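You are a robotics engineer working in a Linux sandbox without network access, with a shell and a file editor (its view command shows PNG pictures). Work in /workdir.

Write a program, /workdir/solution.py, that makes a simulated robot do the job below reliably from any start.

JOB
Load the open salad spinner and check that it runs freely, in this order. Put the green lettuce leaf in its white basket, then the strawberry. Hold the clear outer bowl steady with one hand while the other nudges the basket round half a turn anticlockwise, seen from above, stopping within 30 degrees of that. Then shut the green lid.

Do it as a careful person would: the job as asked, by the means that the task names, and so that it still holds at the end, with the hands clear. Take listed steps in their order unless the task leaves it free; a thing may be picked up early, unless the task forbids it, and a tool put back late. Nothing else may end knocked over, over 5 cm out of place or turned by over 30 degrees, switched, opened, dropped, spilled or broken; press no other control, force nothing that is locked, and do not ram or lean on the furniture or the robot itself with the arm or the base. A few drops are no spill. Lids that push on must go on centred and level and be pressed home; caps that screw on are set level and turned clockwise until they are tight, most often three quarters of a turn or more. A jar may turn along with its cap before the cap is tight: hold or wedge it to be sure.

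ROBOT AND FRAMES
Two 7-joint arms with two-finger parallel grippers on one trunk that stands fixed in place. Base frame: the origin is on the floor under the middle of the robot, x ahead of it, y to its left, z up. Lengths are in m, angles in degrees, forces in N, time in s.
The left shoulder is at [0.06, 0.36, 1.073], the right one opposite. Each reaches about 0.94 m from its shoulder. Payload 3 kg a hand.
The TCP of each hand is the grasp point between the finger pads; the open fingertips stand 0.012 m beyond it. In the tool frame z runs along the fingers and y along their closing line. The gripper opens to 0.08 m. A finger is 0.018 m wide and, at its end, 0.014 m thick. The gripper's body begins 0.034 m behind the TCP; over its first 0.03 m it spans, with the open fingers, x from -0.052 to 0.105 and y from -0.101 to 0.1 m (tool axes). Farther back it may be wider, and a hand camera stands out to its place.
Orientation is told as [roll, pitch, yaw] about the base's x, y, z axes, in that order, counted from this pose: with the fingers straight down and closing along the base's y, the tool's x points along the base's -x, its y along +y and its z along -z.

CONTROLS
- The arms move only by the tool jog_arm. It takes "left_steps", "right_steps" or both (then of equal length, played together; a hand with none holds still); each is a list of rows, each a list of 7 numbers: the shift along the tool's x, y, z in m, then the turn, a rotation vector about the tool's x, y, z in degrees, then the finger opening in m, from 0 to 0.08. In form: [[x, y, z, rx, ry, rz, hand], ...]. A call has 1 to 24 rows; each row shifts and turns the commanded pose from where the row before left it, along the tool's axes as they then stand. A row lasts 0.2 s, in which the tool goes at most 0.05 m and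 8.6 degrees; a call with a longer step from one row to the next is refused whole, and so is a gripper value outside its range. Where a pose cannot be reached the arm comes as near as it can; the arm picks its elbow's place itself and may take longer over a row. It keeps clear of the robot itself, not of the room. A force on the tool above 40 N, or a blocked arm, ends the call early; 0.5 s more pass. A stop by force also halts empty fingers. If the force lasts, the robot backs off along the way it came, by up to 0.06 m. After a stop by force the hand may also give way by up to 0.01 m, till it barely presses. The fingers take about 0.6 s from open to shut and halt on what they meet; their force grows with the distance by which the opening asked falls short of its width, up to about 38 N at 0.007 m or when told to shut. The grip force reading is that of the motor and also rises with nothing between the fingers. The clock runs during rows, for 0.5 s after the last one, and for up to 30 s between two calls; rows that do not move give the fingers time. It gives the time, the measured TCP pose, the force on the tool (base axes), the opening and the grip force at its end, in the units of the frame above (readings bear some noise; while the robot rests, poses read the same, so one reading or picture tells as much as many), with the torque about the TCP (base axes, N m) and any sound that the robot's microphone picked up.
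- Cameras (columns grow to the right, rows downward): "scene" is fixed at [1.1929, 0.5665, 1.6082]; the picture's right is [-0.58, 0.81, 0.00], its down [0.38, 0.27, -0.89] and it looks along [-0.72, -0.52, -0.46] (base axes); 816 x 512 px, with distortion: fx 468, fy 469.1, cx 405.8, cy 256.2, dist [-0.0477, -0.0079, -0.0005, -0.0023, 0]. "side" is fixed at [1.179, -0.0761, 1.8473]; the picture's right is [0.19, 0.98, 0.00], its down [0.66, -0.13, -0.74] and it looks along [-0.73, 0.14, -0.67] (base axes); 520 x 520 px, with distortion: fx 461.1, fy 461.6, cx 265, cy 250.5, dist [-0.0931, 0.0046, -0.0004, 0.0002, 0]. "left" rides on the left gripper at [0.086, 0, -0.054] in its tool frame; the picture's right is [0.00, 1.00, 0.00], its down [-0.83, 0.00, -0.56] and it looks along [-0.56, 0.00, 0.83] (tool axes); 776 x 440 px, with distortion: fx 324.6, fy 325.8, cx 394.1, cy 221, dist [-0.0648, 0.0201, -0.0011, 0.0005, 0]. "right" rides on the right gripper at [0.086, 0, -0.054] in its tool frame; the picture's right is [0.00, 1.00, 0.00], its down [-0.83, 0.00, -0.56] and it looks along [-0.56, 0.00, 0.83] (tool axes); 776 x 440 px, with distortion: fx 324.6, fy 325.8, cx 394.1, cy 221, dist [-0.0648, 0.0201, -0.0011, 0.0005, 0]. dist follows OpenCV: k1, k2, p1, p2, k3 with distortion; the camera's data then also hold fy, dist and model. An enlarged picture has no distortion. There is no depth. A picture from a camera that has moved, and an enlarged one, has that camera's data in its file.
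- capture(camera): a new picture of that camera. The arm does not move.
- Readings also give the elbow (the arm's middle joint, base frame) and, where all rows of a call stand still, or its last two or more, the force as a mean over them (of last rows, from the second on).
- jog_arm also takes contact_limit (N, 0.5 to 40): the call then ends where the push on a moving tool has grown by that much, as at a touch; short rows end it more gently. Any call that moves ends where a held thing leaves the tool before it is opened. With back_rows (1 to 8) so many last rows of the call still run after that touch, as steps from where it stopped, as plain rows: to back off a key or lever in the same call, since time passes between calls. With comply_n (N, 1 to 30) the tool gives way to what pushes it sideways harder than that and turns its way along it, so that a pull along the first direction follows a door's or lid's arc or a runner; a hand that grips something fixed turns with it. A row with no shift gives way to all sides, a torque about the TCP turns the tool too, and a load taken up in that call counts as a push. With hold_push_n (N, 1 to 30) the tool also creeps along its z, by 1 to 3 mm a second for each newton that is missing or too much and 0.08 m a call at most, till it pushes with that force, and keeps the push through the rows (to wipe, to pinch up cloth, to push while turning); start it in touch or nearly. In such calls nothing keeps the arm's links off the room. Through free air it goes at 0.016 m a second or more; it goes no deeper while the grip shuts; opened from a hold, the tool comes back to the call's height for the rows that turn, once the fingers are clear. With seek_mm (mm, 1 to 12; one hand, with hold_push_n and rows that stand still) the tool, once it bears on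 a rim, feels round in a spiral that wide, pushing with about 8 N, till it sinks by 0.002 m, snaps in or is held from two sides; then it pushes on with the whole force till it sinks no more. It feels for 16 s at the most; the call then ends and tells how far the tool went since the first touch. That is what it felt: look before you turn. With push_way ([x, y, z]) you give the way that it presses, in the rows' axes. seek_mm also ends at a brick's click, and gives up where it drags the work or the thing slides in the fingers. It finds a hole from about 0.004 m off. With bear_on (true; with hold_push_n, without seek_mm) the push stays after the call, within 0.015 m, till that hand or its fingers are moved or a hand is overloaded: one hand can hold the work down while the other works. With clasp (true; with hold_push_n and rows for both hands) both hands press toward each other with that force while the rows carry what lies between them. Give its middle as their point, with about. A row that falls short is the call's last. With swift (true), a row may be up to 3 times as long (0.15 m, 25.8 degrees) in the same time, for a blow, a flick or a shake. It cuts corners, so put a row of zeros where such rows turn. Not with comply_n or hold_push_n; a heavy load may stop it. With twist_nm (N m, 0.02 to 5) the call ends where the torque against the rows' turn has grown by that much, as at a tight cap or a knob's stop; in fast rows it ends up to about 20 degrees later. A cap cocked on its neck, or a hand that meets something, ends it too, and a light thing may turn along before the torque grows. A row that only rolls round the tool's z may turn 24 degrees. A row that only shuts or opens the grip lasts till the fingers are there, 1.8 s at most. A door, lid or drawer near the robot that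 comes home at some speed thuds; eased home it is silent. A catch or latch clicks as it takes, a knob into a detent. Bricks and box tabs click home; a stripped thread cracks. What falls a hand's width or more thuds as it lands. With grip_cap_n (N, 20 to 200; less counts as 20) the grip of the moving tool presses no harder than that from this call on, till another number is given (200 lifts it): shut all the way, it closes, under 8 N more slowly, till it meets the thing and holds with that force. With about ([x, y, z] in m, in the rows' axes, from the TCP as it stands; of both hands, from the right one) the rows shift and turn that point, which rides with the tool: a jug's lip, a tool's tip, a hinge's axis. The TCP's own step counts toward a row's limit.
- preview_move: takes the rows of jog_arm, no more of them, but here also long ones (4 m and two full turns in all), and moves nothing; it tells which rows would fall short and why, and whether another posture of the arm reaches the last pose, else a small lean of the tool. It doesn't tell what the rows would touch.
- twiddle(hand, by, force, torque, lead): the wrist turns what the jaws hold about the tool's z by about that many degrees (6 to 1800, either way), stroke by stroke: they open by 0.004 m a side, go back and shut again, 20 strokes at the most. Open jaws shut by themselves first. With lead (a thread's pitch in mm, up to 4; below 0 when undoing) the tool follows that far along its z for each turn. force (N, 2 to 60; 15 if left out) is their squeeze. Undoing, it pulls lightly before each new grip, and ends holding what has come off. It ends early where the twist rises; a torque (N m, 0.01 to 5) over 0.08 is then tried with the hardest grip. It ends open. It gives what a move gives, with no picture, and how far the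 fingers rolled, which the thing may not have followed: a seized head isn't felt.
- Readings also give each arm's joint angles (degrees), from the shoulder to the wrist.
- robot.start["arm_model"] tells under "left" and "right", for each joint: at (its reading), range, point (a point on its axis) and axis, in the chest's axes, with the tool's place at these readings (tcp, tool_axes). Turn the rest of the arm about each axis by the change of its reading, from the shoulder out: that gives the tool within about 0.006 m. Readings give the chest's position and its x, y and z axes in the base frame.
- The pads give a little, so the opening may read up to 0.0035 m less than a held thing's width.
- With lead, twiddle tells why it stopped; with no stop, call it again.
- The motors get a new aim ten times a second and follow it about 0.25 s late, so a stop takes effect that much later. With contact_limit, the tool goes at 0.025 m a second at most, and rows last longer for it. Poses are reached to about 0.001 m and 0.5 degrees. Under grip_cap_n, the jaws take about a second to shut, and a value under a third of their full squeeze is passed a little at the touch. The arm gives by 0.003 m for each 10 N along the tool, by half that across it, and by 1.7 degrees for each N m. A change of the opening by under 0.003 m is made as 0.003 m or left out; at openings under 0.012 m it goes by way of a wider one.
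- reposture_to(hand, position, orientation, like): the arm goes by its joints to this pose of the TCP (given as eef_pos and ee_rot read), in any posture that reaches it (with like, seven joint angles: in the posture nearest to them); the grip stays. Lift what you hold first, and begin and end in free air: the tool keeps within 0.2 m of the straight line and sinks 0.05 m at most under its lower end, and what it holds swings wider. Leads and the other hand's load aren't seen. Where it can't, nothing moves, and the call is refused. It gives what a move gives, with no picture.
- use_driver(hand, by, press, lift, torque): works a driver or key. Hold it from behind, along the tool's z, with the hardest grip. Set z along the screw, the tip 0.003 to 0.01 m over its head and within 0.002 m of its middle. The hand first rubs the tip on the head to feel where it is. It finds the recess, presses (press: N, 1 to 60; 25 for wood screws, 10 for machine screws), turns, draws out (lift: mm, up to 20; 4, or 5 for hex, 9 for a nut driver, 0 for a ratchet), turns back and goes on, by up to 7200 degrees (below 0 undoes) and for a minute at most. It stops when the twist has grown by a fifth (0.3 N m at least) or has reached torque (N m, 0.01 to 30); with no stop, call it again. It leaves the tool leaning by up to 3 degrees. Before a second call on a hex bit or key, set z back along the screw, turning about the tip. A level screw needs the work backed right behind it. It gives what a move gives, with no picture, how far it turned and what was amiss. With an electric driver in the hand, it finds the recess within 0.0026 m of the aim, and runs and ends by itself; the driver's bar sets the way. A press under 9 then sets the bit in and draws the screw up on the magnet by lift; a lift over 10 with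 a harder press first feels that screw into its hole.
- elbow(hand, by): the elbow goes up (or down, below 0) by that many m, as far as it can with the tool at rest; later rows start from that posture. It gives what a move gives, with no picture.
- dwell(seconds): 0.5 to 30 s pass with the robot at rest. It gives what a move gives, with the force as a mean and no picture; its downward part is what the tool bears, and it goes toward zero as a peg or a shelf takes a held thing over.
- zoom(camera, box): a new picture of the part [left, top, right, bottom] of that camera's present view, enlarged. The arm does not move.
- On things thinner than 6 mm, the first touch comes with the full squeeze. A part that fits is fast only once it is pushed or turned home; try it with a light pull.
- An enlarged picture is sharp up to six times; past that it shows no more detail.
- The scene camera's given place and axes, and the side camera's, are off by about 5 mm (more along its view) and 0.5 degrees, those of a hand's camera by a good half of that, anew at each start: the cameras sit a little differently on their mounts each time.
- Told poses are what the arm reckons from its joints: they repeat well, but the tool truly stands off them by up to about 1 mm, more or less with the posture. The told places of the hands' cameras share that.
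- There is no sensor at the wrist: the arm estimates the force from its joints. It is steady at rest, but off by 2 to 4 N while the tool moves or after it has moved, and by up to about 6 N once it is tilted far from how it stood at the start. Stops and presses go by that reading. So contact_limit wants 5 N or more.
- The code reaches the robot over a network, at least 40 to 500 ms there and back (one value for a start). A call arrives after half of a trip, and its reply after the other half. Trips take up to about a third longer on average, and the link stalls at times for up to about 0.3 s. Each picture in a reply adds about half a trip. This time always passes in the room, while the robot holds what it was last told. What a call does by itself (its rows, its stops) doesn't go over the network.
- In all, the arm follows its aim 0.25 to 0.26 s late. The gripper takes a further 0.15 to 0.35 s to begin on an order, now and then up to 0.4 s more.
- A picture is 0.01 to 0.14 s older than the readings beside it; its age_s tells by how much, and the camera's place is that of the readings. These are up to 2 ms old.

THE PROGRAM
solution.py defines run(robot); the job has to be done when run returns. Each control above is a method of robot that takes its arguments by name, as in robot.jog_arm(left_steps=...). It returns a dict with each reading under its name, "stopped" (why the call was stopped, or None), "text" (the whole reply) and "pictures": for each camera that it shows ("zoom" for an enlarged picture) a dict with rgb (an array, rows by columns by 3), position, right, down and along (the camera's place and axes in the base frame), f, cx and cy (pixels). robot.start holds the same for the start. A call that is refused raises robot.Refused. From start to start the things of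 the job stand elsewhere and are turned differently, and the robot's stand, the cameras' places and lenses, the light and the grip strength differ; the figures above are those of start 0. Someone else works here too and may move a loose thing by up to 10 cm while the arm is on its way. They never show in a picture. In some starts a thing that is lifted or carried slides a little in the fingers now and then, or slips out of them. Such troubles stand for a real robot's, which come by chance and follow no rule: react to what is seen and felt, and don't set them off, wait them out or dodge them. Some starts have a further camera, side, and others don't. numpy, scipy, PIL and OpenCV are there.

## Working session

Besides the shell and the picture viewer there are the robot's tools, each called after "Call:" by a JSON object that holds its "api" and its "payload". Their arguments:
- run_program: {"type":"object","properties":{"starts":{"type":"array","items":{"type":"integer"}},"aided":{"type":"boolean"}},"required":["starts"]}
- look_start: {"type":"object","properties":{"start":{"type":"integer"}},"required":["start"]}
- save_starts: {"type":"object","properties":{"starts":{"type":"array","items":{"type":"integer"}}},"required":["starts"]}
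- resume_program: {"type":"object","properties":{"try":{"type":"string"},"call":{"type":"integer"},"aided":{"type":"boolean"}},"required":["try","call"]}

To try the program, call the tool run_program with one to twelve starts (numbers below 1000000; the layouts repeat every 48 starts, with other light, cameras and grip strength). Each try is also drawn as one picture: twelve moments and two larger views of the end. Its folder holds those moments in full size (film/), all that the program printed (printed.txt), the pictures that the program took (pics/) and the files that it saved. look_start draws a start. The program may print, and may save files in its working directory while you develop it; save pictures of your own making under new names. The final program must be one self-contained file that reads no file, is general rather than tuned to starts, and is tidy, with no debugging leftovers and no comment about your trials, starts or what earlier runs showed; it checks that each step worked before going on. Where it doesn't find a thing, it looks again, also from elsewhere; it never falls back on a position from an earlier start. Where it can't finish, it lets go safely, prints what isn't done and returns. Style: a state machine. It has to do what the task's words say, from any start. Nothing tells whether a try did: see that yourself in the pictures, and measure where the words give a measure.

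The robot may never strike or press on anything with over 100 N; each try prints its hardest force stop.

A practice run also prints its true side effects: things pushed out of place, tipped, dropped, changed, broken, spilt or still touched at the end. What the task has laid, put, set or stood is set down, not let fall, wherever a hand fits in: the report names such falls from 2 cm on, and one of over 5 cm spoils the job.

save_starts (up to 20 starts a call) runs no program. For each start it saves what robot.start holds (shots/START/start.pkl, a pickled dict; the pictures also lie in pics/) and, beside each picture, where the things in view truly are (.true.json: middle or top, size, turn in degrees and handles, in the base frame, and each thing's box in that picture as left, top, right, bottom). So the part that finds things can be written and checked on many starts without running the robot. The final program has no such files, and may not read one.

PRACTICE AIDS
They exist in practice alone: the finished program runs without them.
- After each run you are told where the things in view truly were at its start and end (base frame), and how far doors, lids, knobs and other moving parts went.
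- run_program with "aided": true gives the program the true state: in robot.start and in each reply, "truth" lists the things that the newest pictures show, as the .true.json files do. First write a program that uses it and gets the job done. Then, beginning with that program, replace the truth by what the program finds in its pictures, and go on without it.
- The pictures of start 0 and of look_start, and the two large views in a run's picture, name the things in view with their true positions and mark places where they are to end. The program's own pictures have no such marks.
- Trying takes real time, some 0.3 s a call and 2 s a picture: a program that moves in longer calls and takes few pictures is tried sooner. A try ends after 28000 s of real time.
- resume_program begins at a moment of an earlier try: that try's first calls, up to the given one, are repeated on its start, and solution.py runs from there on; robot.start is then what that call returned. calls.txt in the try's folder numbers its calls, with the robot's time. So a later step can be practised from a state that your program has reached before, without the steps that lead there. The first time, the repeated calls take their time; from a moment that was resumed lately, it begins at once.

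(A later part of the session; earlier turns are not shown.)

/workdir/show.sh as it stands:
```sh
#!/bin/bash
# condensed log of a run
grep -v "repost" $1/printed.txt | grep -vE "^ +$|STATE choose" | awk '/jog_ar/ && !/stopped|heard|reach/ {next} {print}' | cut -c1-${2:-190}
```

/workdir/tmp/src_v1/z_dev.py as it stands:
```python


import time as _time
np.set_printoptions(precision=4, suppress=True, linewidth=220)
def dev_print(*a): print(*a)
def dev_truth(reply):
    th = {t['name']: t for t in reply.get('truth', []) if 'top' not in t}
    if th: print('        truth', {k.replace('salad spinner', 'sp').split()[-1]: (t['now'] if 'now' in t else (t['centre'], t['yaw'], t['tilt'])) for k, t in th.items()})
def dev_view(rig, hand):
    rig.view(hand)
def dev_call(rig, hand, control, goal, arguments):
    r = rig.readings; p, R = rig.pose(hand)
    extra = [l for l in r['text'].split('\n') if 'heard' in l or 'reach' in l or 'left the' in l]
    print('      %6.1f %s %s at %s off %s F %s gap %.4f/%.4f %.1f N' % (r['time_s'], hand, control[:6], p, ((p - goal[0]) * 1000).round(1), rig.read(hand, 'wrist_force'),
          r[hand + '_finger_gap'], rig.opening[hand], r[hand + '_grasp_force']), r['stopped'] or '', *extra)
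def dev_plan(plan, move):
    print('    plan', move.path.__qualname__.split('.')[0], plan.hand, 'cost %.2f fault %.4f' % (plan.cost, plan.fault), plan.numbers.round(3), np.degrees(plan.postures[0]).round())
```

Call:
{"api": "run_program", "payload": {"starts": [837,885,933,637,654,702,642,648,641,653], "aided": true}}

```text
start 837: the program ran to its end; ended at 436 s after 229 calls; force stops 0; side effects: none; picture: runs/062_start837/film.png
truly, at the start (base frame, m): lettuce leaf middle [0.733, -0.27, 0.904], turned -46.0 degrees; salad spinner basket top [0.655, 0.193, 0.916], turned 9.0 degrees; strawberry middle [0.741, 0.407, 0.914], turned 150.0 degrees; salad spinner middle [0.654, 0.2, 0.964], turned 9.0 degrees; salad spinner basket middle [0.655, 0.193, 0.947], turned to -0.0 degrees (shut 0.0, open 360.0); salad spinner lid middle [0.628, 0.364, 1.158], turned to 105.0 degrees (shut 0.0, open 105.0)
truly, at the end (base frame, m): lettuce leaf middle [0.633, 0.161, 0.92], turned 33.0 degrees; salad spinner basket top [0.654, 0.192, 0.916], turned -175.0 degrees; strawberry middle [0.683, 0.183, 0.93], turned 155.0 degrees; salad spinner middle [0.653, 0.2, 0.964], turned 9.0 degrees; salad spinner basket middle [0.654, 0.192, 0.947], turned to 176.4 degrees (shut 0.0, open 360.0); salad spinner lid middle [0.655, 0.19, 1.029], turned to -0.0 degrees (shut 0.0, open 105.0)
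truly, parts that move: salad spinner basket turns from 0 (shut) to 360 (open) degrees: -0 at the start, -0.1 to -0 on the way, -0.1 at the end; salad spinner lid turns from 0 (shut) to 105 (open) degrees: 105 at the start, -0 to 105 on the way, -0 at the end; salad spinner crank turns from 0 (shut) to 360 (open) degrees: -0 at the start, -0 to 0.1 on the way, 0.1 at the end; cutlery top drawer slides from 0 (shut) to 380 (open) mm: 0 at the start, 0 to 0 on the way, 0 at the end; food dehydrator heat dial turns from 0 (shut) to 180 (open) degrees: 0 at the start, 0 to 0 on the way, 0 at the end; cutlery second drawer slides from 0 (shut) to 380 (open) mm: 0 at the start, 0 to 0 on the way, 0 at the end; salad spinner basket turns from 0 (shut) to 360 (open) degrees: -0.1 at the start, -0.2 to 117.3 on the way, 117.2 at the end; salad spinner basket turns from 0 (shut) to 360 (open) degrees: -0.1 at the start, -0.1 to -0.1 on the way, -0.1 at the end
 -25.   94. -119.]
       431.1 left repost at [0.6806 0.1952 1.335 ] off [-0.3  0.4 -0.2] F [ 1.1 -1.  -1.1] gap 0.0619/0.0619 0.0 N 
    lid angle 2.0
STATE retire 431.1
       433.6 left repost at [0.5137 0.528  1.421 ] off [-0.6 -0.3  0.4] F [ 0.8 -2.4 -1.3] gap 0.0619/0.0619 0.1 N 
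       435.8 left repost at [0.2373 0.6137 1.4673] off [-0.6 -0.   0.2] F [-0.3 -0.7 -0.6] gap 0.0619/0.0619 0.0 N 
The job is done.
                                                                                                                                                                                                                                                                                                                                                                                                                                                                                                                                                                                                                                                                                                                                                                                                                                                                                                                                                                                                                                                                                                                                                                                                                                                                                                                                                                                                                                                                                                                                                                                                                                                                                                                                                                                                                                                                                                                                                                            
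STATES survey pick place inspect seek pick seek pick seek pick seek pick seek pick recover survey pick recover survey pick place inspect hold nudge inspect shut check_lid retire

start 885: the program ran to its end; ended at 503 s after 228 calls; force stops 0; side effects: none; picture: runs/062_start885/film.png
truly, at the start (base frame, m): lettuce leaf middle [0.733, -0.27, 0.904], turned -46.0 degrees; salad spinner basket top [0.655, 0.193, 0.916], turned 9.0 degrees; strawberry middle [0.741, 0.407, 0.914], turned 150.0 degrees; salad spinner middle [0.654, 0.201, 0.964], turned 9.0 degrees; salad spinner basket middle [0.655, 0.193, 0.947], turned to -0.0 degrees (shut 0.0, open 360.0); salad spinner lid middle [0.628, 0.364, 1.158], turned to 105.0 degrees (shut 0.0, open 105.0)
truly, at the end (base frame, m): lettuce leaf middle [0.642, 0.148, 0.92], turned 47.0 degrees; strawberry middle [0.678, 0.162, 0.93], turned -57.0 degrees; salad spinner middle [0.654, 0.198, 0.964], turned 9.0 degrees; salad spinner basket middle [0.655, 0.19, 0.947], turned to 181.8 degrees (shut 0.0, open 360.0); salad spinner lid middle [0.655, 0.189, 1.029], turned to -0.0 degrees (shut 0.0, open 105.0)
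truly, parts that move: salad spinner basket turns from 0 (shut) to 360 (open) degrees: -0 at the start, -0.1 to -0 on the way, -0.1 at the end; salad spinner lid turns from 0 (shut) to 105 (open) degrees: 105 at the start, 0 to 105 on the way, -0 at the end; salad spinner crank turns from 0 (shut) to 360 (open) degrees: -0 at the start, -0 to 0.1 on the way, 0.1 at the end; cutlery top drawer slides from 0 (shut) to 380 (open) mm: 0 at the start, 0 to 0 on the way, 0 at the end; cutlery second drawer slides from 0 (shut) to 380 (open) mm: 0 at the start, 0 to 0 on the way, 0 at the end; salad spinner basket turns from 0 (shut) to 360 (open) degrees: -0.1 at the start, -0.1 to -0.1 on the way, -0.1 at the end; salad spinner basket turns from 0 (shut) to 360 (open) degrees: -0.1 at the start, -0.1 to 182 on the way, 182 at the end; salad spinner basket turns from 0 (shut) to 360 (open) degrees: 181.9 at the start, 181.8 to 181.9 on the way, 181.8 at the end
 66.  -23.   90. -125.]
       496.8 left repost at [0.6816 0.1932 1.3385] off [ 0.2  0.3 -0.1] F [ 0.4 -0.5 -1.3] gap 0.0619/0.0620 0.1 N 
    lid angle 0.0
STATE retire 496.8
       500.0 left repost at [0.5156 0.5264 1.4209] off [-0.1 -0.1  0.1] F [ 1.2  0.7 -0.2] gap 0.0619/0.0620 0.1 N 
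       502.4 left repost at [0.2373 0.6138 1.4678] off [-0.2 -0.2  0.7] F [ 0.9 -0.1 -1. ] gap 0.0619/0.0620 0.0 N 
The job is done.
                                                                                                                                                                                                                                                                                                                                                                                                                                                                                                                                                                                                                                                                                                                                                                                                                                                                                                                                                                                                                                                                                                                                                                                                                                                                                                                                                                                                                                                                                                                                                                                                                                                                                                                                                                                                                                                                                                                                                                            
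STATES survey pick place inspect pick seek pick seek pick seek pick recover survey pick seek pick recover survey pick place inspect hold nudge inspect shut check_lid retire

start 933: the program ran to its end; ended at 596 s after 321 calls; force stops 0; side effects: none; picture: runs/062_start933/film.png
truly, at the start (base frame, m): lettuce leaf middle [0.733, -0.27, 0.904], turned -46.0 degrees; salad spinner basket top [0.655, 0.193, 0.916], turned 9.0 degrees; strawberry middle [0.741, 0.407, 0.914], turned 150.0 degrees; salad spinner middle [0.654, 0.201, 0.964], turned 9.0 degrees; salad spinner basket middle [0.655, 0.193, 0.947], turned to -0.0 degrees (shut 0.0, open 360.0); salad spinner lid middle [0.628, 0.364, 1.158], turned to 105.0 degrees (shut 0.0, open 105.0)
truly, at the end (base frame, m): lettuce leaf middle [0.66, 0.153, 0.92], turned -61.0 degrees; strawberry middle [0.695, 0.205, 0.93], turned 46.0 degrees; salad spinner middle [0.655, 0.204, 0.964], turned 10.0 degrees; salad spinner basket middle [0.656, 0.197, 0.947], turned to 178.9 degrees (shut 0.0, open 360.0); salad spinner lid middle [0.656, 0.195, 1.029], turned to -0.0 degrees (shut 0.0, open 105.0)
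truly, parts that move: salad spinner basket turns from 0 (shut) to 360 (open) degrees: -0 at the start, -0 to -0 on the way, 0 at the end; salad spinner lid turns from 0 (shut) to 105 (open) degrees: 105 at the start, -0 to 105 on the way, -0 at the end; salad spinner basket turns from 0 (shut) to 360 (open) degrees: -0 at the start, -0 to 178.9 on the way, 178.9 at the end; salad spinner crank turns from 0 (shut) to 360 (open) degrees: -0 at the start, -0.2 to -0 on the way, -0.2 at the end; cutlery top drawer slides from 0 (shut) to 380 (open) mm: 0 at the start, 0 to 0 on the way, 0 at the end; bottle capper ram slides from -2 (shut) to 54 (open) mm: -0 at the start, -0 to -0 on the way, -0 at the end; cutlery second drawer slides from 0 (shut) to 380 (open) mm: 0 at the start, 0 to 0 on the way, 0 at the end; salad spinner basket turns from 0 (shut) to 360 (open) degrees: 0 at the start, 0 to 0 on the way, -0 at the end
ost at [0.6847 0.2036 1.3217] off [-0.5  0.5  0.6] F [-0.8 -1.3 -2.5] gap 0.0618/0.0619 0.1 N 
    lid angle 0.0
STATE retire 590.5
       593.7 left repost at [0.5159 0.5331 1.4129] off [ 0.7 -0.5  0.2] F [-0.2 -1.9 -0.5] gap 0.0618/0.0619 0.1 N 
       596.0 left repost at [0.2375 0.6135 1.467 ] off [-0.1 -0.5 -0.2] F [ 1.   0.8 -0.6] gap 0.0618/0.0619 0.1 N 
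The job is done.
                                                                                                                                                                                                                                                                                                                                                                                                                                                                                                                                                                                                                                                                                                                                                                                                                                                                                                                                                                                                                                                                                                                                                                                                                                                                                                                                                                                                                                                                                                                                                                                                                                                                                                                                                                                                                                                                                                                                                                            
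STATES survey pick place recover survey pick place inspect pick seek pick seek pick seek pick recover survey pick seek pick recover survey pick place inspect hold nudge inspect hold nudge inspect shut check_lid retire

start 637: the program ran to its end; ended at 425 s after 226 calls; force stops 0; side effects: none; picture: runs/062_start637/film.png
truly, at the start (base frame, m): lettuce leaf middle [0.805, -0.265, 0.904], turned 96.0 degrees; salad spinner basket top [0.781, -0.065, 0.916], turned -177.0 degrees; strawberry middle [0.683, 0.195, 0.914], turned 88.0 degrees; salad spinner middle [0.781, -0.072, 0.964], turned -177.0 degrees; salad spinner basket middle [0.781, -0.065, 0.947], turned to -0.0 degrees (shut 0.0, open 360.0); salad spinner lid middle [0.791, -0.237, 1.158], turned to 105.0 degrees (shut 0.0, open 105.0)
truly, at the end (base frame, m): lettuce leaf middle [0.755, -0.08, 0.92], turned 19.0 degrees; salad spinner basket top [0.781, -0.066, 0.916], turned 1.0 degrees; strawberry middle [0.784, -0.027, 0.93], turned 84.0 degrees; salad spinner middle [0.781, -0.073, 0.964], turned -178.0 degrees; salad spinner basket middle [0.781, -0.066, 0.947], turned to 178.3 degrees (shut 0.0, open 360.0); salad spinner lid middle [0.78, -0.064, 1.029], turned to -0.0 degrees (shut 0.0, open 105.0); food dehydrator heat dial middle [0.16, 0.816, 1.137], turned to 0.0 degrees (shut 0.0, open 180.0)
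truly, parts that move: salad spinner basket turns from 0 (shut) to 360 (open) degrees: -0 at the start, -0 to -0 on the way, 0 at the end; salad spinner lid turns from 0 (shut) to 105 (open) degrees: 105 at the start, -0 to 105 on the way, -0 at the end; salad spinner crank turns from 0 (shut) to 360 (open) degrees: -0 at the start, -0 to 0.1 on the way, 0.1 at the end; soda maker locking bolt slides from 0 (shut) to 22 (open) mm: 0 at the start, 0 to 0 on the way, 0 at the end; cutlery top drawer slides from 0 (shut) to 380 (open) mm: 0 at the start, 0 to 0 on the way, 0 at the end; cutlery second drawer slides from 0 (shut) to 380 (open) mm: 0 at the start, 0 to 0 on the way, 0 at the end; salad spinner basket turns from 0 (shut) to 360 (open) degrees: 0.1 at the start, 0.1 to 0.1 on the way, 0.1 at the end; salad spinner basket turns from 0 (shut) to 360 (open) degrees: 0.1 at the start, 0.1 to 178.2 on the way, 178.2 at the end
 [ 0.7321 -0.0637  1.315 ] off [-0.9 -0.5  2. ] F [-0.2 -1.4  1.3] gap 0.0621/0.0621 0.0 N 
    lid angle 0.0
STATE retire 418.9
       421.1 right repost at [ 0.6704 -0.3875  1.3999] off [-0.5 -0.9 -0.2] F [ 0.5 -1.2  0.8] gap 0.0621/0.0621 0.1 N 
       423.1 right repost at [ 0.469  -0.5821  1.4517] off [-0.3 -0.2  0.5] F [-1.4 -0.9  2.4] gap 0.0621/0.0621 0.0 N 
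       425.0 right repost at [ 0.2377 -0.6133  1.4673] off [-0.3  0.6  0.3] F [ 0.6 -1.1  1.6] gap 0.0621/0.0621 0.1 N 
The job is done.
                                                                                                                                                                                                                                                                                                                                                                                                                                                                                                                                                                                                                                                                                                                                                                                                                                                                                                                                                                                                                                                                                                                                                                                                                                                                                                                                                                                                                                                                                                                                                                                                                                                                                                                                                                                                                                                                                                                                                                            
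STATES survey pick place inspect pick place inspect hold nudge inspect shut check_lid retire

start 654: the program ran to its end; ended at 413 s after 243 calls; force stops 0; side effects: none; picture: runs/062_start654/film.png
truly, at the start (base frame, m): lettuce leaf middle [0.79, -0.352, 0.904], turned -174.0 degrees; salad spinner basket top [0.626, -0.126, 0.916], turned -177.0 degrees; strawberry middle [0.661, 0.288, 0.914], turned 158.0 degrees; salad spinner middle [0.626, -0.133, 0.964], turned -177.0 degrees; salad spinner basket middle [0.626, -0.126, 0.947], turned to 0.0 degrees (shut 0.0, open 360.0); salad spinner lid middle [0.634, -0.298, 1.158], turned to 105.0 degrees (shut 0.0, open 105.0); salad spinner crank middle [0.636, -0.334, 1.103], turned to 0.0 degrees (shut 0.0, open 360.0)
truly, at the end (base frame, m): lettuce leaf middle [0.637, -0.08, 0.92], turned 105.0 degrees; strawberry middle [0.6, -0.128, 0.93], turned -148.0 degrees; salad spinner middle [0.626, -0.135, 0.964], turned -176.0 degrees; salad spinner basket middle [0.625, -0.128, 0.947], turned to 174.4 degrees (shut 0.0, open 360.0); salad spinner lid middle [0.625, -0.126, 1.029], turned to -0.0 degrees (shut 0.0, open 105.0); food dehydrator heat dial middle [0.16, 0.816, 1.137], turned to 0.0 degrees (shut 0.0, open 180.0)
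truly, parts that move: salad spinner basket turns from 0 (shut) to 360 (open) degrees: 0 at the start, 0 to 0 on the way, 0 at the end; salad spinner lid turns from 0 (shut) to 105 (open) degrees: 105 at the start, -0 to 105 on the way, -0 at the end; salad spinner crank turns from 0 (shut) to 360 (open) degrees: 0 at the start, -0.3 to 0 on the way, -0.3 at the end; food dehydrator heat dial turns from 0 (shut) to 180 (open) degrees: 0 at the start, 0 to 0 on the way, 0 at the end; cutlery top drawer slides from 0 (shut) to 380 (open) mm: 0 at the start, 0 to 0 on the way, 0 at the end; cutlery second drawer slides from 0 (shut) to 380 (open) mm: 0 at the start, 0 to 0 on the way, 0 at the end; salad spinner basket turns from 0 (shut) to 360 (open) degrees: 0 at the start, 0 to 0 on the way, 0 at the end; salad spinner basket turns from 0 (shut) to 360 (open) degrees: 0 at the start, 0 to 174.9 on the way, 174.8 at the end
le 1.0
STATE retire 406.6
       408.8 right repost at [ 0.5925 -0.4091  1.3853] off [-0.4 -0.3  0.1] F [-0.2  0.5  0.8] gap 0.0621/0.0619 0.1 N 
    POSTURE asked [ -3.  -4.   2.  80. -11.  94. -91.] got [  9.  -5.  -9.  80. -12.  94. -90.]
       410.8 right repost at [ 0.4271 -0.5777  1.4333] off [-0.3  0.1  0.3] F [0.3 1.1 2.6] gap 0.0621/0.0619 0.0 N 
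       412.7 right repost at [ 0.2372 -0.6141  1.467 ] off [-0.8 -0.2 -0.2] F [ 2.7 -2.   0.5] gap 0.0621/0.0619 0.1 N 
The job is done.
                                                                                                                                                                                                                                                                                                                                                                                                                                                                                                                                                                                                                                                                                                                                                                                                                                                                                                                                                                                                                                                                                                                                                                                                                                                                                                                                                                                                                                                                                                                                                                                                                                                                                                                                                                                                                                                                                                                                                                            
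STATES survey pick seek pick place inspect pick place inspect hold nudge inspect shut check_lid retire

start 702: the program ran to its end; ended at 463 s after 233 calls; force stops 0; side effects: none; picture: runs/062_start702/film.png
truly, at the start (base frame, m): lettuce leaf middle [0.79, -0.352, 0.904], turned -174.0 degrees; salad spinner basket top [0.626, -0.126, 0.916], turned -177.0 degrees; strawberry middle [0.661, 0.288, 0.914], turned 158.0 degrees; salad spinner middle [0.626, -0.133, 0.964], turned -177.0 degrees; salad spinner basket middle [0.626, -0.126, 0.947], turned to 0.0 degrees (shut 0.0, open 360.0); salad spinner lid middle [0.634, -0.299, 1.158], turned to 105.0 degrees (shut 0.0, open 105.0)
truly, at the end (base frame, m): lettuce leaf middle [0.632, -0.081, 0.92], turned 99.0 degrees; strawberry middle [0.607, -0.128, 0.93], turned -150.0 degrees; salad spinner middle [0.627, -0.131, 0.964], turned -177.0 degrees; salad spinner basket middle [0.626, -0.123, 0.947], turned to 172.7 degrees (shut 0.0, open 360.0); salad spinner lid middle [0.626, -0.121, 1.029], turned to -0.0 degrees (shut 0.0, open 105.0); food dehydrator heat dial middle [0.16, 0.816, 1.137], turned to 0.0 degrees (shut 0.0, open 180.0)
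truly, parts that move: salad spinner basket turns from 0 (shut) to 360 (open) degrees: 0 at the start, -0.2 to 143.8 on the way, 143.8 at the end; salad spinner lid turns from 0 (shut) to 105 (open) degrees: 105 at the start, -0 to 105 on the way, -0 at the end; soda maker vent button slides from 0 (shut) to 3 (open) mm: -0 at the start, -0 to -0 on the way, -0 at the end; citrus press ram slides from -2 (shut) to 64 (open) mm: -0 at the start, -0 to -0 on the way, -0 at the end; bottle capper ram slides from -2 (shut) to 54 (open) mm: -0 at the start, -0 to -0 on the way, -0 at the end; salad spinner basket turns from 0 (shut) to 360 (open) degrees: -0.2 at the start, -0.6 to 172.8 on the way, 172.6 at the end; salad spinner basket turns from 0 (shut) to 360 (open) degrees: 172.4 at the start, 172.4 to 172.4 on the way, 172.4 at the end; salad spinner basket turns from 0 (shut) to 360 (open) degrees: 172.5 at the start, 172.5 to 172.5 on the way, 172.5 at the end
 [ 0.6487 -0.1171  1.3103] off [ 0.1 -0.1  0.2] F [ 1.5 -0.6  0.4] gap 0.0618/0.0620 0.1 N 
    lid angle 1.0
STATE retire 455.8
       457.4 left repost at [0.2383 0.6138 1.4676] off [0.5 0.  0.4] F [-1.9  0.4 -0.1] gap 0.0149/0.0150 0.0 N 
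       459.9 right repost at [ 0.5259 -0.4955  1.4031] off [-0.8 -0.2 -0.3] F [0.7 0.2 2.4] gap 0.0618/0.0620 0.1 N 
       462.6 right repost at [ 0.2368 -0.6135  1.4669] off [-0.9  0.4 -0.3] F [ 1.7 -0.3  1.5] gap 0.0618/0.0620 0.1 N 
The job is done.
                                                                                                                                                                                                                                                                                                                                                                                                                                                                                                                                                                                                                                                                                                                                                                                                                                                                                                                                                                                                                                                                                                                                                                                                                                                                                                                                                                                                                                                                                                                                                                                                                                                                                                                                                                                                                                                                                                                                                                            
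STATES survey pick seek pick place inspect pick place inspect hold nudge inspect shut check_lid retire

start 642: the program ran to its end; ended at 324 s after 182 calls; force stops 0; side effects: none; picture: runs/062_start642/film.png
truly, at the start (base frame, m): lettuce leaf middle [0.71, 0.287, 0.904], turned -121.0 degrees; salad spinner basket top [0.452, 0.463, 0.916], turned 19.0 degrees; strawberry middle [0.325, 0.733, 0.914], turned -48.0 degrees; salad spinner middle [0.449, 0.47, 0.964], turned 19.0 degrees; salad spinner basket middle [0.452, 0.463, 0.947], turned to -0.0 degrees (shut 0.0, open 360.0); salad spinner lid middle [0.395, 0.626, 1.158], turned to 105.0 degrees (shut 0.0, open 105.0)
truly, at the end (base frame, m): lettuce leaf middle [0.484, 0.453, 0.92], turned -2.0 degrees; salad spinner middle [0.449, 0.468, 0.964], turned 18.0 degrees; salad spinner basket middle [0.452, 0.461, 0.947], turned to 181.6 degrees (shut 0.0, open 360.0); salad spinner lid middle [0.452, 0.459, 1.029], turned to -0.0 degrees (shut 0.0, open 105.0)
truly, parts that move: salad spinner basket turns from 0 (shut) to 360 (open) degrees: -0 at the start, -0 to -0 on the way, 0 at the end; salad spinner lid turns from 0 (shut) to 105 (open) degrees: 105 at the start, -0 to 105 on the way, -0 at the end; salad spinner crank turns from 0 (shut) to 360 (open) degrees: -0 at the start, -0.1 to -0 on the way, -0.1 at the end; cutlery top drawer slides from 0 (shut) to 380 (open) mm: 0 at the start, 0 to 0 on the way, 0 at the end; cutlery second drawer slides from 0 (shut) to 380 (open) mm: 0 at the start, 0 to 0 on the way, 0 at the end; salad spinner basket turns from 0 (shut) to 360 (open) degrees: 0.1 at the start, 0.1 to 182 on the way, 181.6 at the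 end; soda maker locking bolt slides from 0 (shut) to 22 (open) mm: 0 at the start, 0 to 0 on the way, 0 at the end; soda maker vent button slides from 0 (shut) to 3 (open) mm: -0 at the start, -0 to -0 on the way, -0 at the end
 looking left cost 0.48 fault 0.0000 [-0.592  0.24   2.537  0.377] [-64. -37.  29. 116.  37.  91. 109.]
       319.7 left repost at [0.4749 0.4455 1.3109] off [-0.1 -0.2 -0.2] F [-0.4 -0.1  1.1] gap 0.0620/0.0620 0.0 N 
    lid angle 0.0
STATE retire 319.7
       321.9 left repost at [0.3771 0.536  1.4018] off [-0.3  0.6 -0.1] F [ 1.  -0.2  0.1] gap 0.0620/0.0620 0.1 N 
       324.0 left repost at [0.237  0.6137 1.4673] off [-0.5 -0.1  0.2] F [ 0.2 -0.2  0.2] gap 0.0620/0.0620 0.1 N 
The job is done.
                                                                                                                                                                                                                                                                                                                                                                                                                                                                                                                                                                                                                                                                                                                                                                                                                                                                                                                                                                                                                                                                                                                                                                                                                                                                                                                                                                                                                                                                                                                                                                                                                                                                                                                                 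                                                                                                                                                                                                                                           
STATES survey pick place inspect pick place inspect hold nudge inspect shut check_lid retire

start 648: the program ran to its end; ended at 713 s after 466 calls; force stops 0; side effects: brew bottle was pushed out of place; picture: runs/062_start648/film.png
truly, at the start (base frame, m): lettuce leaf middle [0.826, -0.133, 0.904], turned 168.0 degrees; salad spinner basket top [0.617, 0.048, 0.916], turned -177.0 degrees; strawberry middle [0.536, 0.407, 0.914], turned -174.0 degrees; salad spinner middle [0.617, 0.041, 0.964], turned -177.0 degrees; salad spinner basket middle [0.617, 0.048, 0.947], turned to -0.0 degrees (shut 0.0, open 360.0); salad spinner lid middle [0.627, -0.125, 1.158], turned to 105.0 degrees (shut 0.0, open 105.0)
truly, at the end (base frame, m): lettuce leaf middle [0.622, 0.09, 0.92], turned -131.0 degrees; salad spinner basket top [0.62, 0.05, 0.916], turned 5.0 degrees; salad spinner middle [0.62, 0.043, 0.964], turned -178.0 degrees; salad spinner basket middle [0.62, 0.05, 0.947], turned to 183.3 degrees (shut 0.0, open 360.0); salad spinner lid middle [0.62, 0.052, 1.029], turned to -0.0 degrees (shut 0.0, open 105.0)
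truly, parts that move: salad spinner basket turns from 0 (shut) to 360 (open) degrees: -0 at the start, -0.1 to -0 on the way, -0 at the end; salad spinner lid turns from 0 (shut) to 105 (open) degrees: 105 at the start, -0 to 105 on the way, -0 at the end; salad spinner crank turns from 0 (shut) to 360 (open) degrees: -0 at the start, -0 to -0 on the way, -0 at the end; bottle capper ram slides from -2 (shut) to 54 (open) mm: -0 at the start, -0 to -0 on the way, -0 at the end; soda maker locking bolt slides from 0 (shut) to 22 (open) mm: 0 at the start, 0 to 0 on the way, 0 at the end; cutlery top drawer slides from 0 (shut) to 380 (open) mm: 0 at the start, 0 to 0 on the way, 0 at the end; salad spinner basket turns from 0 (shut) to 360 (open) degrees: -0 at the start, -0.4 to 183 on the way, 183 at the end; salad spinner basket turns from 0 (shut) to 360 (open) degrees: 182.7 at the start, 182.7 to 182.7 on the way, 182.7 at the end
  0. ] gap 0.0619/0.0620 0.1 N 
    lid angle 0.0
STATE retire 706.9
       709.6 right repost at [ 0.6302 -0.2931  1.3837] off [-0.2  1.1  0.2] F [ 1.4  1.4 -0.1] gap 0.0619/0.0620 0.0 N 
       711.4 right repost at [ 0.4654 -0.5449  1.4376] off [-0.4  0.5  0.3] F [ 1.1  1.9 -1. ] gap 0.0619/0.0620 0.0 N 
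       713.1 right repost at [ 0.2378 -0.6131  1.4669] off [ 0.1  0.8 -0.3] F [ 2.2  0.6 -0.4] gap 0.0619/0.0620 0.1 N 
The job is done.
                                                                                                                                                                                                                                                                                                                                                                                                                                                                                                                                                                                                                                                                                                                                                                                                                                                                                                                                                                                                                                                                                                                                                                                                                                                                                                                                                                                                                                                                                                                                                                                                                                                                                                                                                                                                                                                                                                                                                                            
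STATES survey pick recover survey pick recover survey pick recover survey pick place inspect pick place inspect hold nudge inspect shut check_lid retire

start 641: the program ran to its end; ended at 373 s after 180 calls; force stops 0; side effects: none; picture: runs/062_start641/film.png
truly, at the start (base frame, m): lettuce leaf middle [0.565, -0.283, 0.904], turned 68.0 degrees; salad spinner basket top [0.725, 0.033, 0.916], turned -18.0 degrees; strawberry middle [0.938, 0.303, 0.914], turned 102.0 degrees; salad spinner middle [0.727, 0.04, 0.964], turned -18.0 degrees; salad spinner basket middle [0.725, 0.033, 0.947], turned to 0.0 degrees (shut 0.0, open 360.0); salad spinner lid middle [0.778, 0.198, 1.158], turned to 105.0 degrees (shut 0.0, open 105.0); salad spinner crank middle [0.789, 0.232, 1.103], turned to 0.0 degrees (shut 0.0, open 360.0)
truly, at the end (base frame, m): salad spinner middle [0.726, 0.043, 0.964], turned -18.0 degrees; salad spinner basket middle [0.724, 0.036, 0.947], turned to 178.7 degrees (shut 0.0, open 360.0); salad spinner lid middle [0.724, 0.034, 1.029], turned to -0.0 degrees (shut 0.0, open 105.0)
truly, parts that move: salad spinner basket turns from 0 (shut) to 360 (open) degrees: 0 at the start, 0 to 178.9 on the way, 178.7 at the end; salad spinner lid turns from 0 (shut) to 105 (open) degrees: 105 at the start, 0 to 105 on the way, -0 at the end; salad spinner crank turns from 0 (shut) to 360 (open) degrees: 0 at the start, -0.1 to 0 on the way, -0.1 at the end; cutlery top drawer slides from 0 (shut) to 380 (open) mm: 0 at the start, 0 to 0 on the way, 0 at the end; butter churn paddle turns from 0 (shut) to 360 (open) degrees: 0 at the start, 0 to 0 on the way, 0 at the end; soda maker ram slides from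 -2 (shut) to 51 (open) mm: 0 at the start, 0 to 0 on the way, 0 at the end; salad spinner basket turns from 0 (shut) to 360 (open) degrees: 178.7 at the start, 178.7 to 178.7 on the way, 178.7 at the end; salad spinner basket turns from 0 (shut) to 360 (open) degrees: 178.8 at the start, 178.5 to 178.8 on the way, 178.7 at the end
e 0.0
STATE retire 365.3
       367.8 left repost at [0.6665 0.3902 1.3879] off [-0.3 -0.6 -0.4] F [ 0.2 -2.   0.8] gap 0.0619/0.0618 0.0 N 
       369.8 left repost at [0.4601 0.5965 1.4408] off [-0.7 -0.3 -0.8] F [ 0.2 -1.9  0.4] gap 0.0619/0.0618 0.0 N 
    POSTURE asked [-22.  -4. -15.  68.  16. 114.  36.] got [-12.  -5. -24.  68.  15. 113.  37.]
       372.9 left repost at [0.2381 0.6139 1.4669] off [ 0.4 -0.  -0. ] F [ 1.8 -1.9 -0.4] gap 0.0619/0.0618 0.1 N 
The job is done.
                                                                                                                                                                                                                                                                                                                                                                                                                                                                                                                                                                                                                                                                                                                                                                                                                                                                                                                                                                                                                                                                                                                                                                                                                                                                                                                                                                                                                                                                                                                                                                                                                                            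                                                                                                                                                                                                                                                                                                                                
STATES survey pick place inspect pick recover survey pick place inspect hold nudge inspect shut check_lid retire

start 653: the program ran to its end; ended at 373 s after 183 calls; force stops 0; side effects: none; picture: runs/062_start653/film.png
truly, at the start (base frame, m): lettuce leaf middle [0.699, -0.224, 0.904], turned -137.0 degrees; salad spinner basket top [0.615, 0.159, 0.916], turned 8.0 degrees; strawberry middle [0.773, 0.357, 0.914], turned -93.0 degrees; salad spinner middle [0.614, 0.166, 0.964], turned 8.0 degrees; salad spinner basket middle [0.615, 0.159, 0.947], turned to -0.0 degrees (shut 0.0, open 360.0); salad spinner lid middle [0.592, 0.33, 1.158], turned to 105.0 degrees (shut 0.0, open 105.0)
truly, at the end (base frame, m): lettuce leaf middle [0.617, 0.171, 0.92], turned 35.0 degrees; salad spinner basket top [0.613, 0.159, 0.916], turned -177.0 degrees; salad spinner middle [0.612, 0.167, 0.964], turned 8.0 degrees; salad spinner basket middle [0.613, 0.159, 0.947], turned to 175.2 degrees (shut 0.0, open 360.0); salad spinner lid middle [0.614, 0.157, 1.029], turned to -0.0 degrees (shut 0.0, open 105.0)
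truly, parts that move: salad spinner basket turns from 0 (shut) to 360 (open) degrees: -0 at the start, -0.1 to -0 on the way, -0.1 at the end; salad spinner lid turns from 0 (shut) to 105 (open) degrees: 105 at the start, -0 to 105 on the way, -0 at the end; salad spinner crank turns from 0 (shut) to 360 (open) degrees: -0 at the start, -0 to 0.1 on the way, 0.1 at the end; cutlery top drawer slides from 0 (shut) to 380 (open) mm: 0 at the start, 0 to 0 on the way, 0 at the end; food dehydrator heat dial turns from 0 (shut) to 180 (open) degrees: 0 at the start, 0 to 0 on the way, 0 at the end; soda maker vent button slides from 0 (shut) to 3 (open) mm: -0 at the start, -0 to -0 on the way, -0 at the end; soda maker ram slides from -2 (shut) to 51 (open) mm: 0 at the start, 0 to 0 on the way, 0 at the end; soda maker locking bolt slides from 0 (shut) to 22 (open) mm: 0 at the start, 0 to 0 on the way, 0 at the end
lan looking left cost 0.45 fault 0.0000 [-1.522  0.227  1.697  0.393] [-95. -32.  82.  78.  54. 102.  97.]
       366.8 left repost at [0.6106 0.1291 1.3272] off [-0.4 -0.4  0.4] F [-0.3 -0.1 -1.3] gap 0.0620/0.0618 0.1 N 
    lid angle 0.0
STATE retire 366.8
       369.6 left repost at [0.4787 0.3909 1.45  ] off [-0.5 -1.1  1. ] F [ 1.5 -0.5  0. ] gap 0.0620/0.0618 0.0 N 
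       372.6 left repost at [0.2383 0.6138 1.4674] off [ 0.6 -0.   0.1] F [1.6 0.2 0.4] gap 0.0620/0.0618 0.1 N 
The job is done.
                                                                                                                                                                                                                                                                                                                                                                                                                                                                                                                                                                                                                                                                                                                                                                                                                                                                                                                                                                                                                                                                                                                                                                                                                                                                                                                                                                                                                                                                                                                                                                                                                                                                                                                                                                                                                                                                                                                                                                            
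STATES survey pick place inspect pick place inspect hold nudge inspect shut check_lid retire
```

```bash
cd /workdir; ./show.sh runs/062_start648 230 | grep -vE "ring score|lid score|spinner \[|contents|plan looking|POSTURE|REFUSED|spinner score" | awk '/STATE hold/{exit} {print}'; ls runs/062_start648/film
```

```text
        truth leaf ([0.826, -0.133, 0.904], 168.0, 0) | strawberry ([0.536, 0.407, 0.914], -174.0, 0) | spinner ([0.617, 0.041, 0.964], -177.0, 0) | basket -0.0 | lid 105.0
STATE survey 0.0
    food lettuce leaf [ 0.8271 -0.1444] 85 w 2.92 eyes 3 ERR [  1.1 -11.4] 7
    food strawberry [0.5339 0.4077] 0 w 4.02 eyes 4 ERR [-2.1  0.7] 84
STATE pick 0.0
    plan grasping right cost 15.25 fault 0.0000 [ 2.615  0.894  0.    -0.     0.003 -0.002  0.008] [ -57.   86.   84.  102.  -74.   33. -198.]
    plan placing right cost 2.11 fault 0.0004 [ 1.934  0.163 -0.284  0.007  0.002  0.962] [ 13.  25.  32.  85. -31.  64. -59.]
    plan grasping left cost 21.83 fault 0.0431 [-2.58  -0.825  0.     0.005  0.008 -0.008  0.011] [ 16.  47.  19.  77.  38.  23. -70.]
    food lettuce leaf [ 0.8234 -0.1428] 78 w 0.86 eyes 1 ERR [-2.6 -9.8] -0
    plan grasping right cost 11.29 fault 0.0004 [ 2.751  0.884  0.     0.    -0.008 -0.004  0.   ] [ -59.   87.   85.  104.  -74.   35. -198.]
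    food lettuce leaf [ 0.8232 -0.143 ] 78 w 0.85 eyes 1 ERR [ -2.8 -10. ] -0
        forces 0.7 0.6 0.1 0.1
pick: the lettuce leaf is not between the fingers
STATE recover 137.6
        truth leaf ([0.835, -0.116, 0.904], 165.0, 0)
STATE survey 141.6
    food lettuce leaf [ 0.833  -0.1249] 75 w 3.04 eyes 3 ERR [-2.  -8.9] -0
    food strawberry [0.5369 0.4052] 0 w 3.25 eyes 3 ERR [ 0.9 -1.8] 84
STATE pick 141.6
    plan grasping right cost 19.44 fault 0.0000 [ 2.604  0.883  0.    -0.005  0.005  0.027  0.017] [ -48.   66.   68.  100.  -64.   15. -185.]
    plan placing right cost 2.37 fault 0.0003 [ 1.616  0.214 -0.255  0.001  0.002  0.964] [ 30.  26.  13.  79. -26.  73. -46.]
    plan grasping left cost 22.07 fault 0.0370 [-2.372 -0.764  0.     0.001  0.023  0.004  0.039] [ 13.  54.  23.  72.  21.  23. -57.]
    food lettuce leaf [ 0.8323 -0.1254] 75 w 0.85 eyes 1 ERR [-2.7 -9.4] -0
    plan grasping right cost 19.31 fault 0.0000 [ 2.604  0.883  0.    -0.005  0.005  0.027  0.017] [ -48.   66.   68.  100.  -64.   15. -185.]
    food lettuce leaf [ 0.8322 -0.1261] 75 w 0.84 eyes 1 ERR [ -2.8 -10.1] -0
        forces 0.6 0.3 0.0
pick: the lettuce leaf is not between the fingers
STATE recover 287.1
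        truth leaf ([0.848, -0.105, 0.904], 154.0, 0)
STATE survey 291.1
    food lettuce leaf [ 0.8428 -0.1145] 64 w 3.08 eyes 3 ERR [-5.2 -9.5] -0
    food strawberry [0.5364 0.4052] 0 w 3.27 eyes 3 ERR [ 0.4 -1.8] 84
STATE pick 291.1
    plan grasping right cost 9.70 fault 0.0000 [ 2.831  0.888  0.    -0.    -0.005  0.021  0.026] [ -49.   85.   80.   95.  -84.   29. -181.]
    plan placing right cost 2.24 fault 0.0000 [ 1.852  0.317 -0.298 -0.003  0.002  0.964] [ 18.  27.  30.  82. -39.  71. -53.]
    plan grasping left cost 24.91 fault 0.0512 [-2.313 -0.686  0.    -0.    -0.019 -0.045  0.005] [ 10.  50.  28.  68.  12.  38. -56.]
    food lettuce leaf [ 0.8427 -0.1144] 64 w 0.85 eyes 1 ERR [-5.3 -9.4] -0
    plan grasping right cost 9.56 fault 0.0005 [ 2.831  0.888  0.    -0.    -0.005  0.021  0.026] [ -48.   82.   78.   95.  -81.   26. -182.]
    food lettuce leaf [ 0.8425 -0.1149] 64 w 0.85 eyes 1 ERR [-5.5 -9.9] -0
        forces 0.6 0.5 0.6 0.3 0.5
pick: the lettuce leaf is not between the fingers
STATE recover 412.0
        truth leaf ([0.86, -0.09, 0.904], 151.0, 0)
STATE survey 416.2
    food lettuce leaf [ 0.8547 -0.099 ] 66 w 2.91 eyes 3 ERR [-5.3 -9. ] 5
    food strawberry [0.5365 0.4051] 0 w 3.27 eyes 3 ERR [ 0.5 -1.9] 84
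STATE pick 416.2
    plan grasping right cost 13.36 fault 0.0017 [ 3.167  0.94   0.    -0.003 -0.016 -0.021  0.017] [-11.  40.  24.  92.  58.  37.  74.]
    plan placing right cost 2.41 fault 0.0000 [ 2.733  0.438  0.316 -0.007 -0.001  0.968] [ 24.  27.  26.  79. -40.  88. -99.]
    plan grasping left cost 31.26 fault 0.0541 [-2.192 -0.693  0.    -0.001  0.021 -0.042  0.02 ] [ 18.  47.  11.  73.  34.  36. -69.]
    food lettuce leaf [ 0.8555 -0.0996] 66 w 0.78 eyes 1 ERR [-4.5 -9.6] 5
    plan grasping right cost 12.81 fault 0.0017 [ 3.167  0.94   0.    -0.003 -0.016 -0.021  0.017] [-11.  40.  24.  91.  58.  38.  74.]
    food lettuce leaf [ 0.8548 -0.1001] 66 w 0.82 eyes 1 ERR [ -5.2 -10.1] 5
        forces 1.0 1.0 1.0 0.7 0.9
        forces 1.2 1.3 1.4 1.4 0.8
STATE place 481.0
        truth leaf ([0.616, 0.008, 1.097], 53.0, 32)
    plan placing right cost 2.04 fault 0.0000 [ 2.733  0.438  0.316 -0.007 -0.001  0.968] [ 24.  27.  25.  79. -40.  88. -99.]
        truth leaf ([0.617, 0.009, 0.952], 53.0, 32)
STATE inspect 502.9
        truth leaf ([0.614, 0.009, 0.92], 47.0, 0)
STATE pick 505.2
    plan grasping left cost 0.38 fault 0.0000 [ 0.478  0.062  0.001  0.    -0.001  0.002  0.002] [-32.  -7.  25. 131.   5.  58.  18.]
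    plan placing left cost 1.38 fault 0.0003 [-1.099  0.126  0.292 -0.002 -0.002  0.96 ] [  3.  19.  34.  97. -31.  68. -17.]
    food strawberry [0.536 0.408] 85 w 0.92 eyes 1 ERR [0. 1.] -11
    plan grasping left cost 0.40 fault 0.0000 [-0.064 -0.216 -0.006  0.    -0.003 -0.001  0.008] [-20. -11.  20. 138. -11.  50.  88.]
    food strawberry [0.5368 0.4053] 85 w 0.84 eyes 1 ERR [ 0.8 -1.7] -11
    plan grasping left cost 0.28 fault 0.0000 [-0.064 -0.216 -0.006  0.    -0.003 -0.001  0.008] [-23. -11.  23. 138. -11.  50.  88.]
    food strawberry [0.5366 0.4047] 85 w 0.92 eyes 1 ERR [ 0.6 -2.3] -11
        forces 0.5 0.3
        forces 1.0 1.3 1.2 1.6 1.0
STATE place 562.2
        truth strawberry ([0.641, 0.06, 1.069], 40.0, 26)
    plan placing left cost 1.13 fault 0.0003 [-1.099  0.126  0.292 -0.002 -0.002  0.96 ] [  3.  20.  33.  97. -31.  68. -17.]
        truth strawberry ([0.643, 0.062, 0.954], 39.0, 26) | basket -0.1
STATE inspect 576.1
        truth strawberry ([0.635, 0.059, 0.93], 43.0, 44) | basket -0.0
00_0s.png
01_42s.png
02_74s.png
03_96s.png
04_135s.png
05_189s.png
06_259s.png
07_343s.png
08_464s.png
09_544s.png
10_637s.png
11_713s.png
```

```bash
cd /workdir; for s in 837 885 933 641 654 702; do echo "== $s"; grep -E "^(pick|place|hold|nudge|shut|inspect|seek|survey|recover|check_lid):|contents.*turned [1-9]" runs/062_start$s/printed.txt | cut -c1-160; done
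```

```text
== 837
pick: the strawberry seems out of reach
pick: the strawberry seems out of reach
pick: the strawberry seems out of reach
pick: the strawberry seems out of reach
pick: the left hand has no room for it
pick: the left hand has no room for it
    contents ['1.06', '0.49'] turned 176 true 176.7
== 885
pick: the strawberry seems out of reach
pick: the strawberry seems out of reach
pick: the strawberry seems out of reach
pick: the left hand has no room for it
pick: the strawberry seems out of reach
pick: the plan does not settle
    contents ['1.08', '0.72'] turned 182 true 182.0
== 933
place: the lettuce leaf has slipped out
pick: the strawberry seems out of reach
pick: the strawberry seems out of reach
pick: the strawberry seems out of reach
pick: the left hand has no room for it
pick: the strawberry seems out of reach
pick: the left arm took another posture
    contents ['1.13', '0.46'] turned 159 true 157.2
    contents ['1.19', '0.45'] turned 180 true 179.0
== 641
pick: the strawberry has been moved
    contents ['1.08', '0.76'] turned 177 true 178.7
== 654
pick: the lettuce leaf seems out of reach
    contents ['1.09', '0.58'] turned 177 true 174.8
== 702
pick: the lettuce leaf seems out of reach
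    contents ['1.13', '0.65'] turned 173 true 172.8
```

View /workdir/runs/062_start648/film.png

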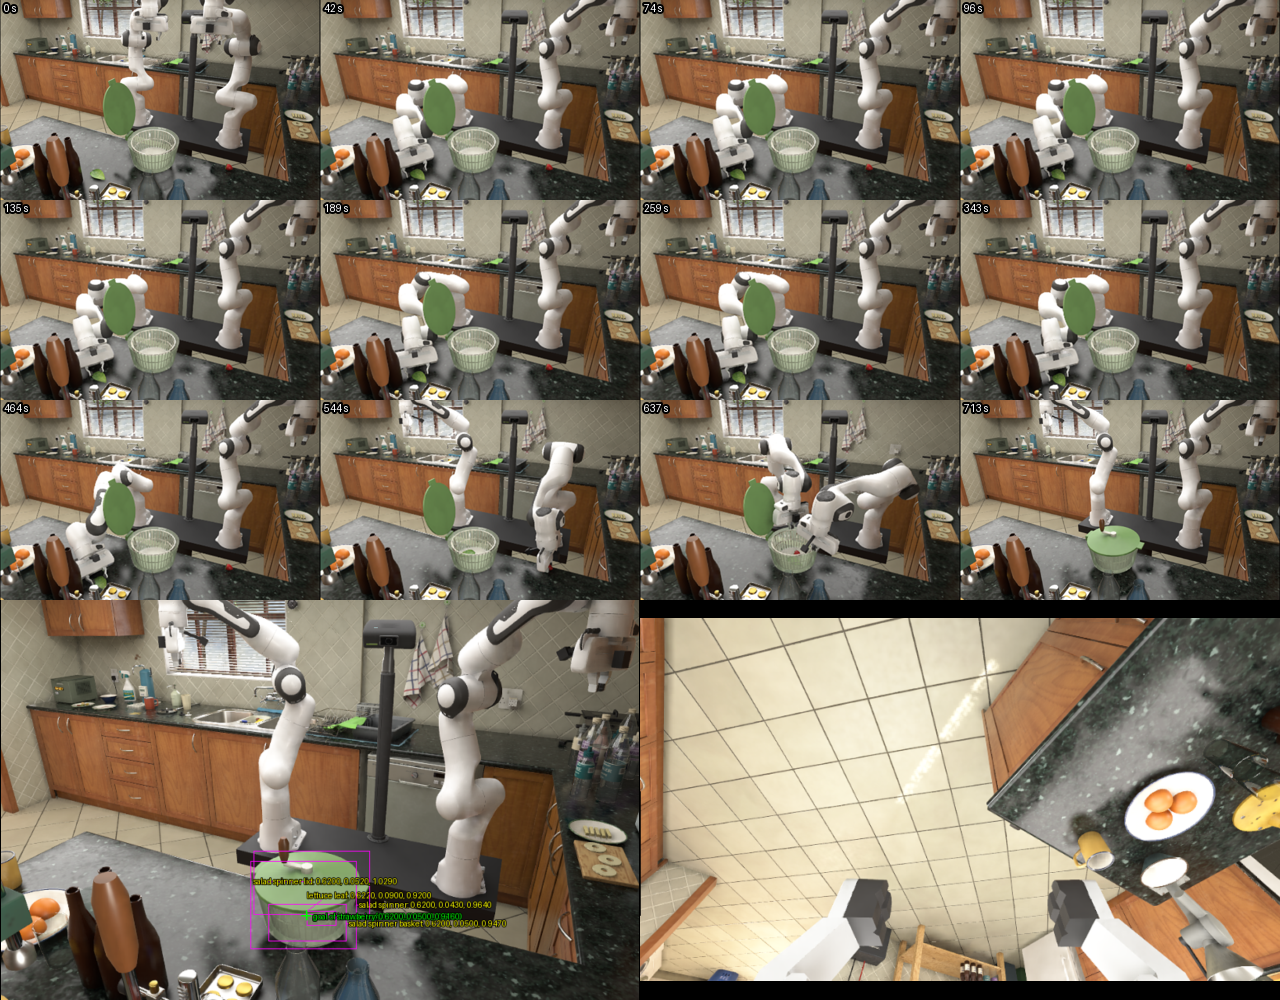

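```bash
cd /workdir && ls && wc -l src/*.py && cat build.py && ls runs | tail -20
```

```text
build.py
data.py
devlib.py
ed1.py
ed2.py
ed3.py
ed4.py
ed5.py
exp.py
exp2.py
exp3.py
exp4.py
exp5.py
exp6.py
geo.py
grips.sh
mkexp.py
pics
runs
shots
show.sh
show_truth.py
solution.py
src
start0
sub.py
t1.py
t10.py
t11.py
t12.py
t13.py
t14.py
t15.py
t16.py
t17.py
t18.py
t19.py
t2.py
t20.py
t21.py
t22.py
t3.py
t30.py
t31.py
t32.py
t33.py
t34.py
t35.py
t36.py
t37.py
t38.py
t39.py
t4.py
t40.py
t41.py
t42.py
t43.py
t44.py
t45.py
t46.py
t47.py
t48.py
t5.py
t50.py
t51.py
t52.py
t53.py
t54.py
t55.py
t56.py
t6.py
t7.py
t8.py
t9.py
tmp
  166 src/a_base.py
  314 src/b_vision.py
  328 src/c_arm.py
  130 src/d_moves.py
  122 src/e_rig.py
  497 src/f_job.py
   42 src/z_dev.py
 1599 total
import sys,glob,re
dev='final' not in sys.argv
fs=sorted(glob.glob('/workdir/src/*.py'))
s=''.join(open(f).read() for f in fs if dev or not f.endswith('z_dev.py'))
if not dev: s=''.join(l for l in s.splitlines(True) if not l.rstrip().endswith('# dev'))
open('/workdir/solution.py','w').write(s); compile(s,'s','exec'); print(len(s.splitlines()),'lines')
058_start558
058_start589
058_start597
058_start606
059_start645
060_start645
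060_start693
060_start741
060_start789
061_start693
062_start637
062_start641
062_start642
062_start648
062_start653
062_start654
062_start702
062_start837
062_start885
062_start933
```

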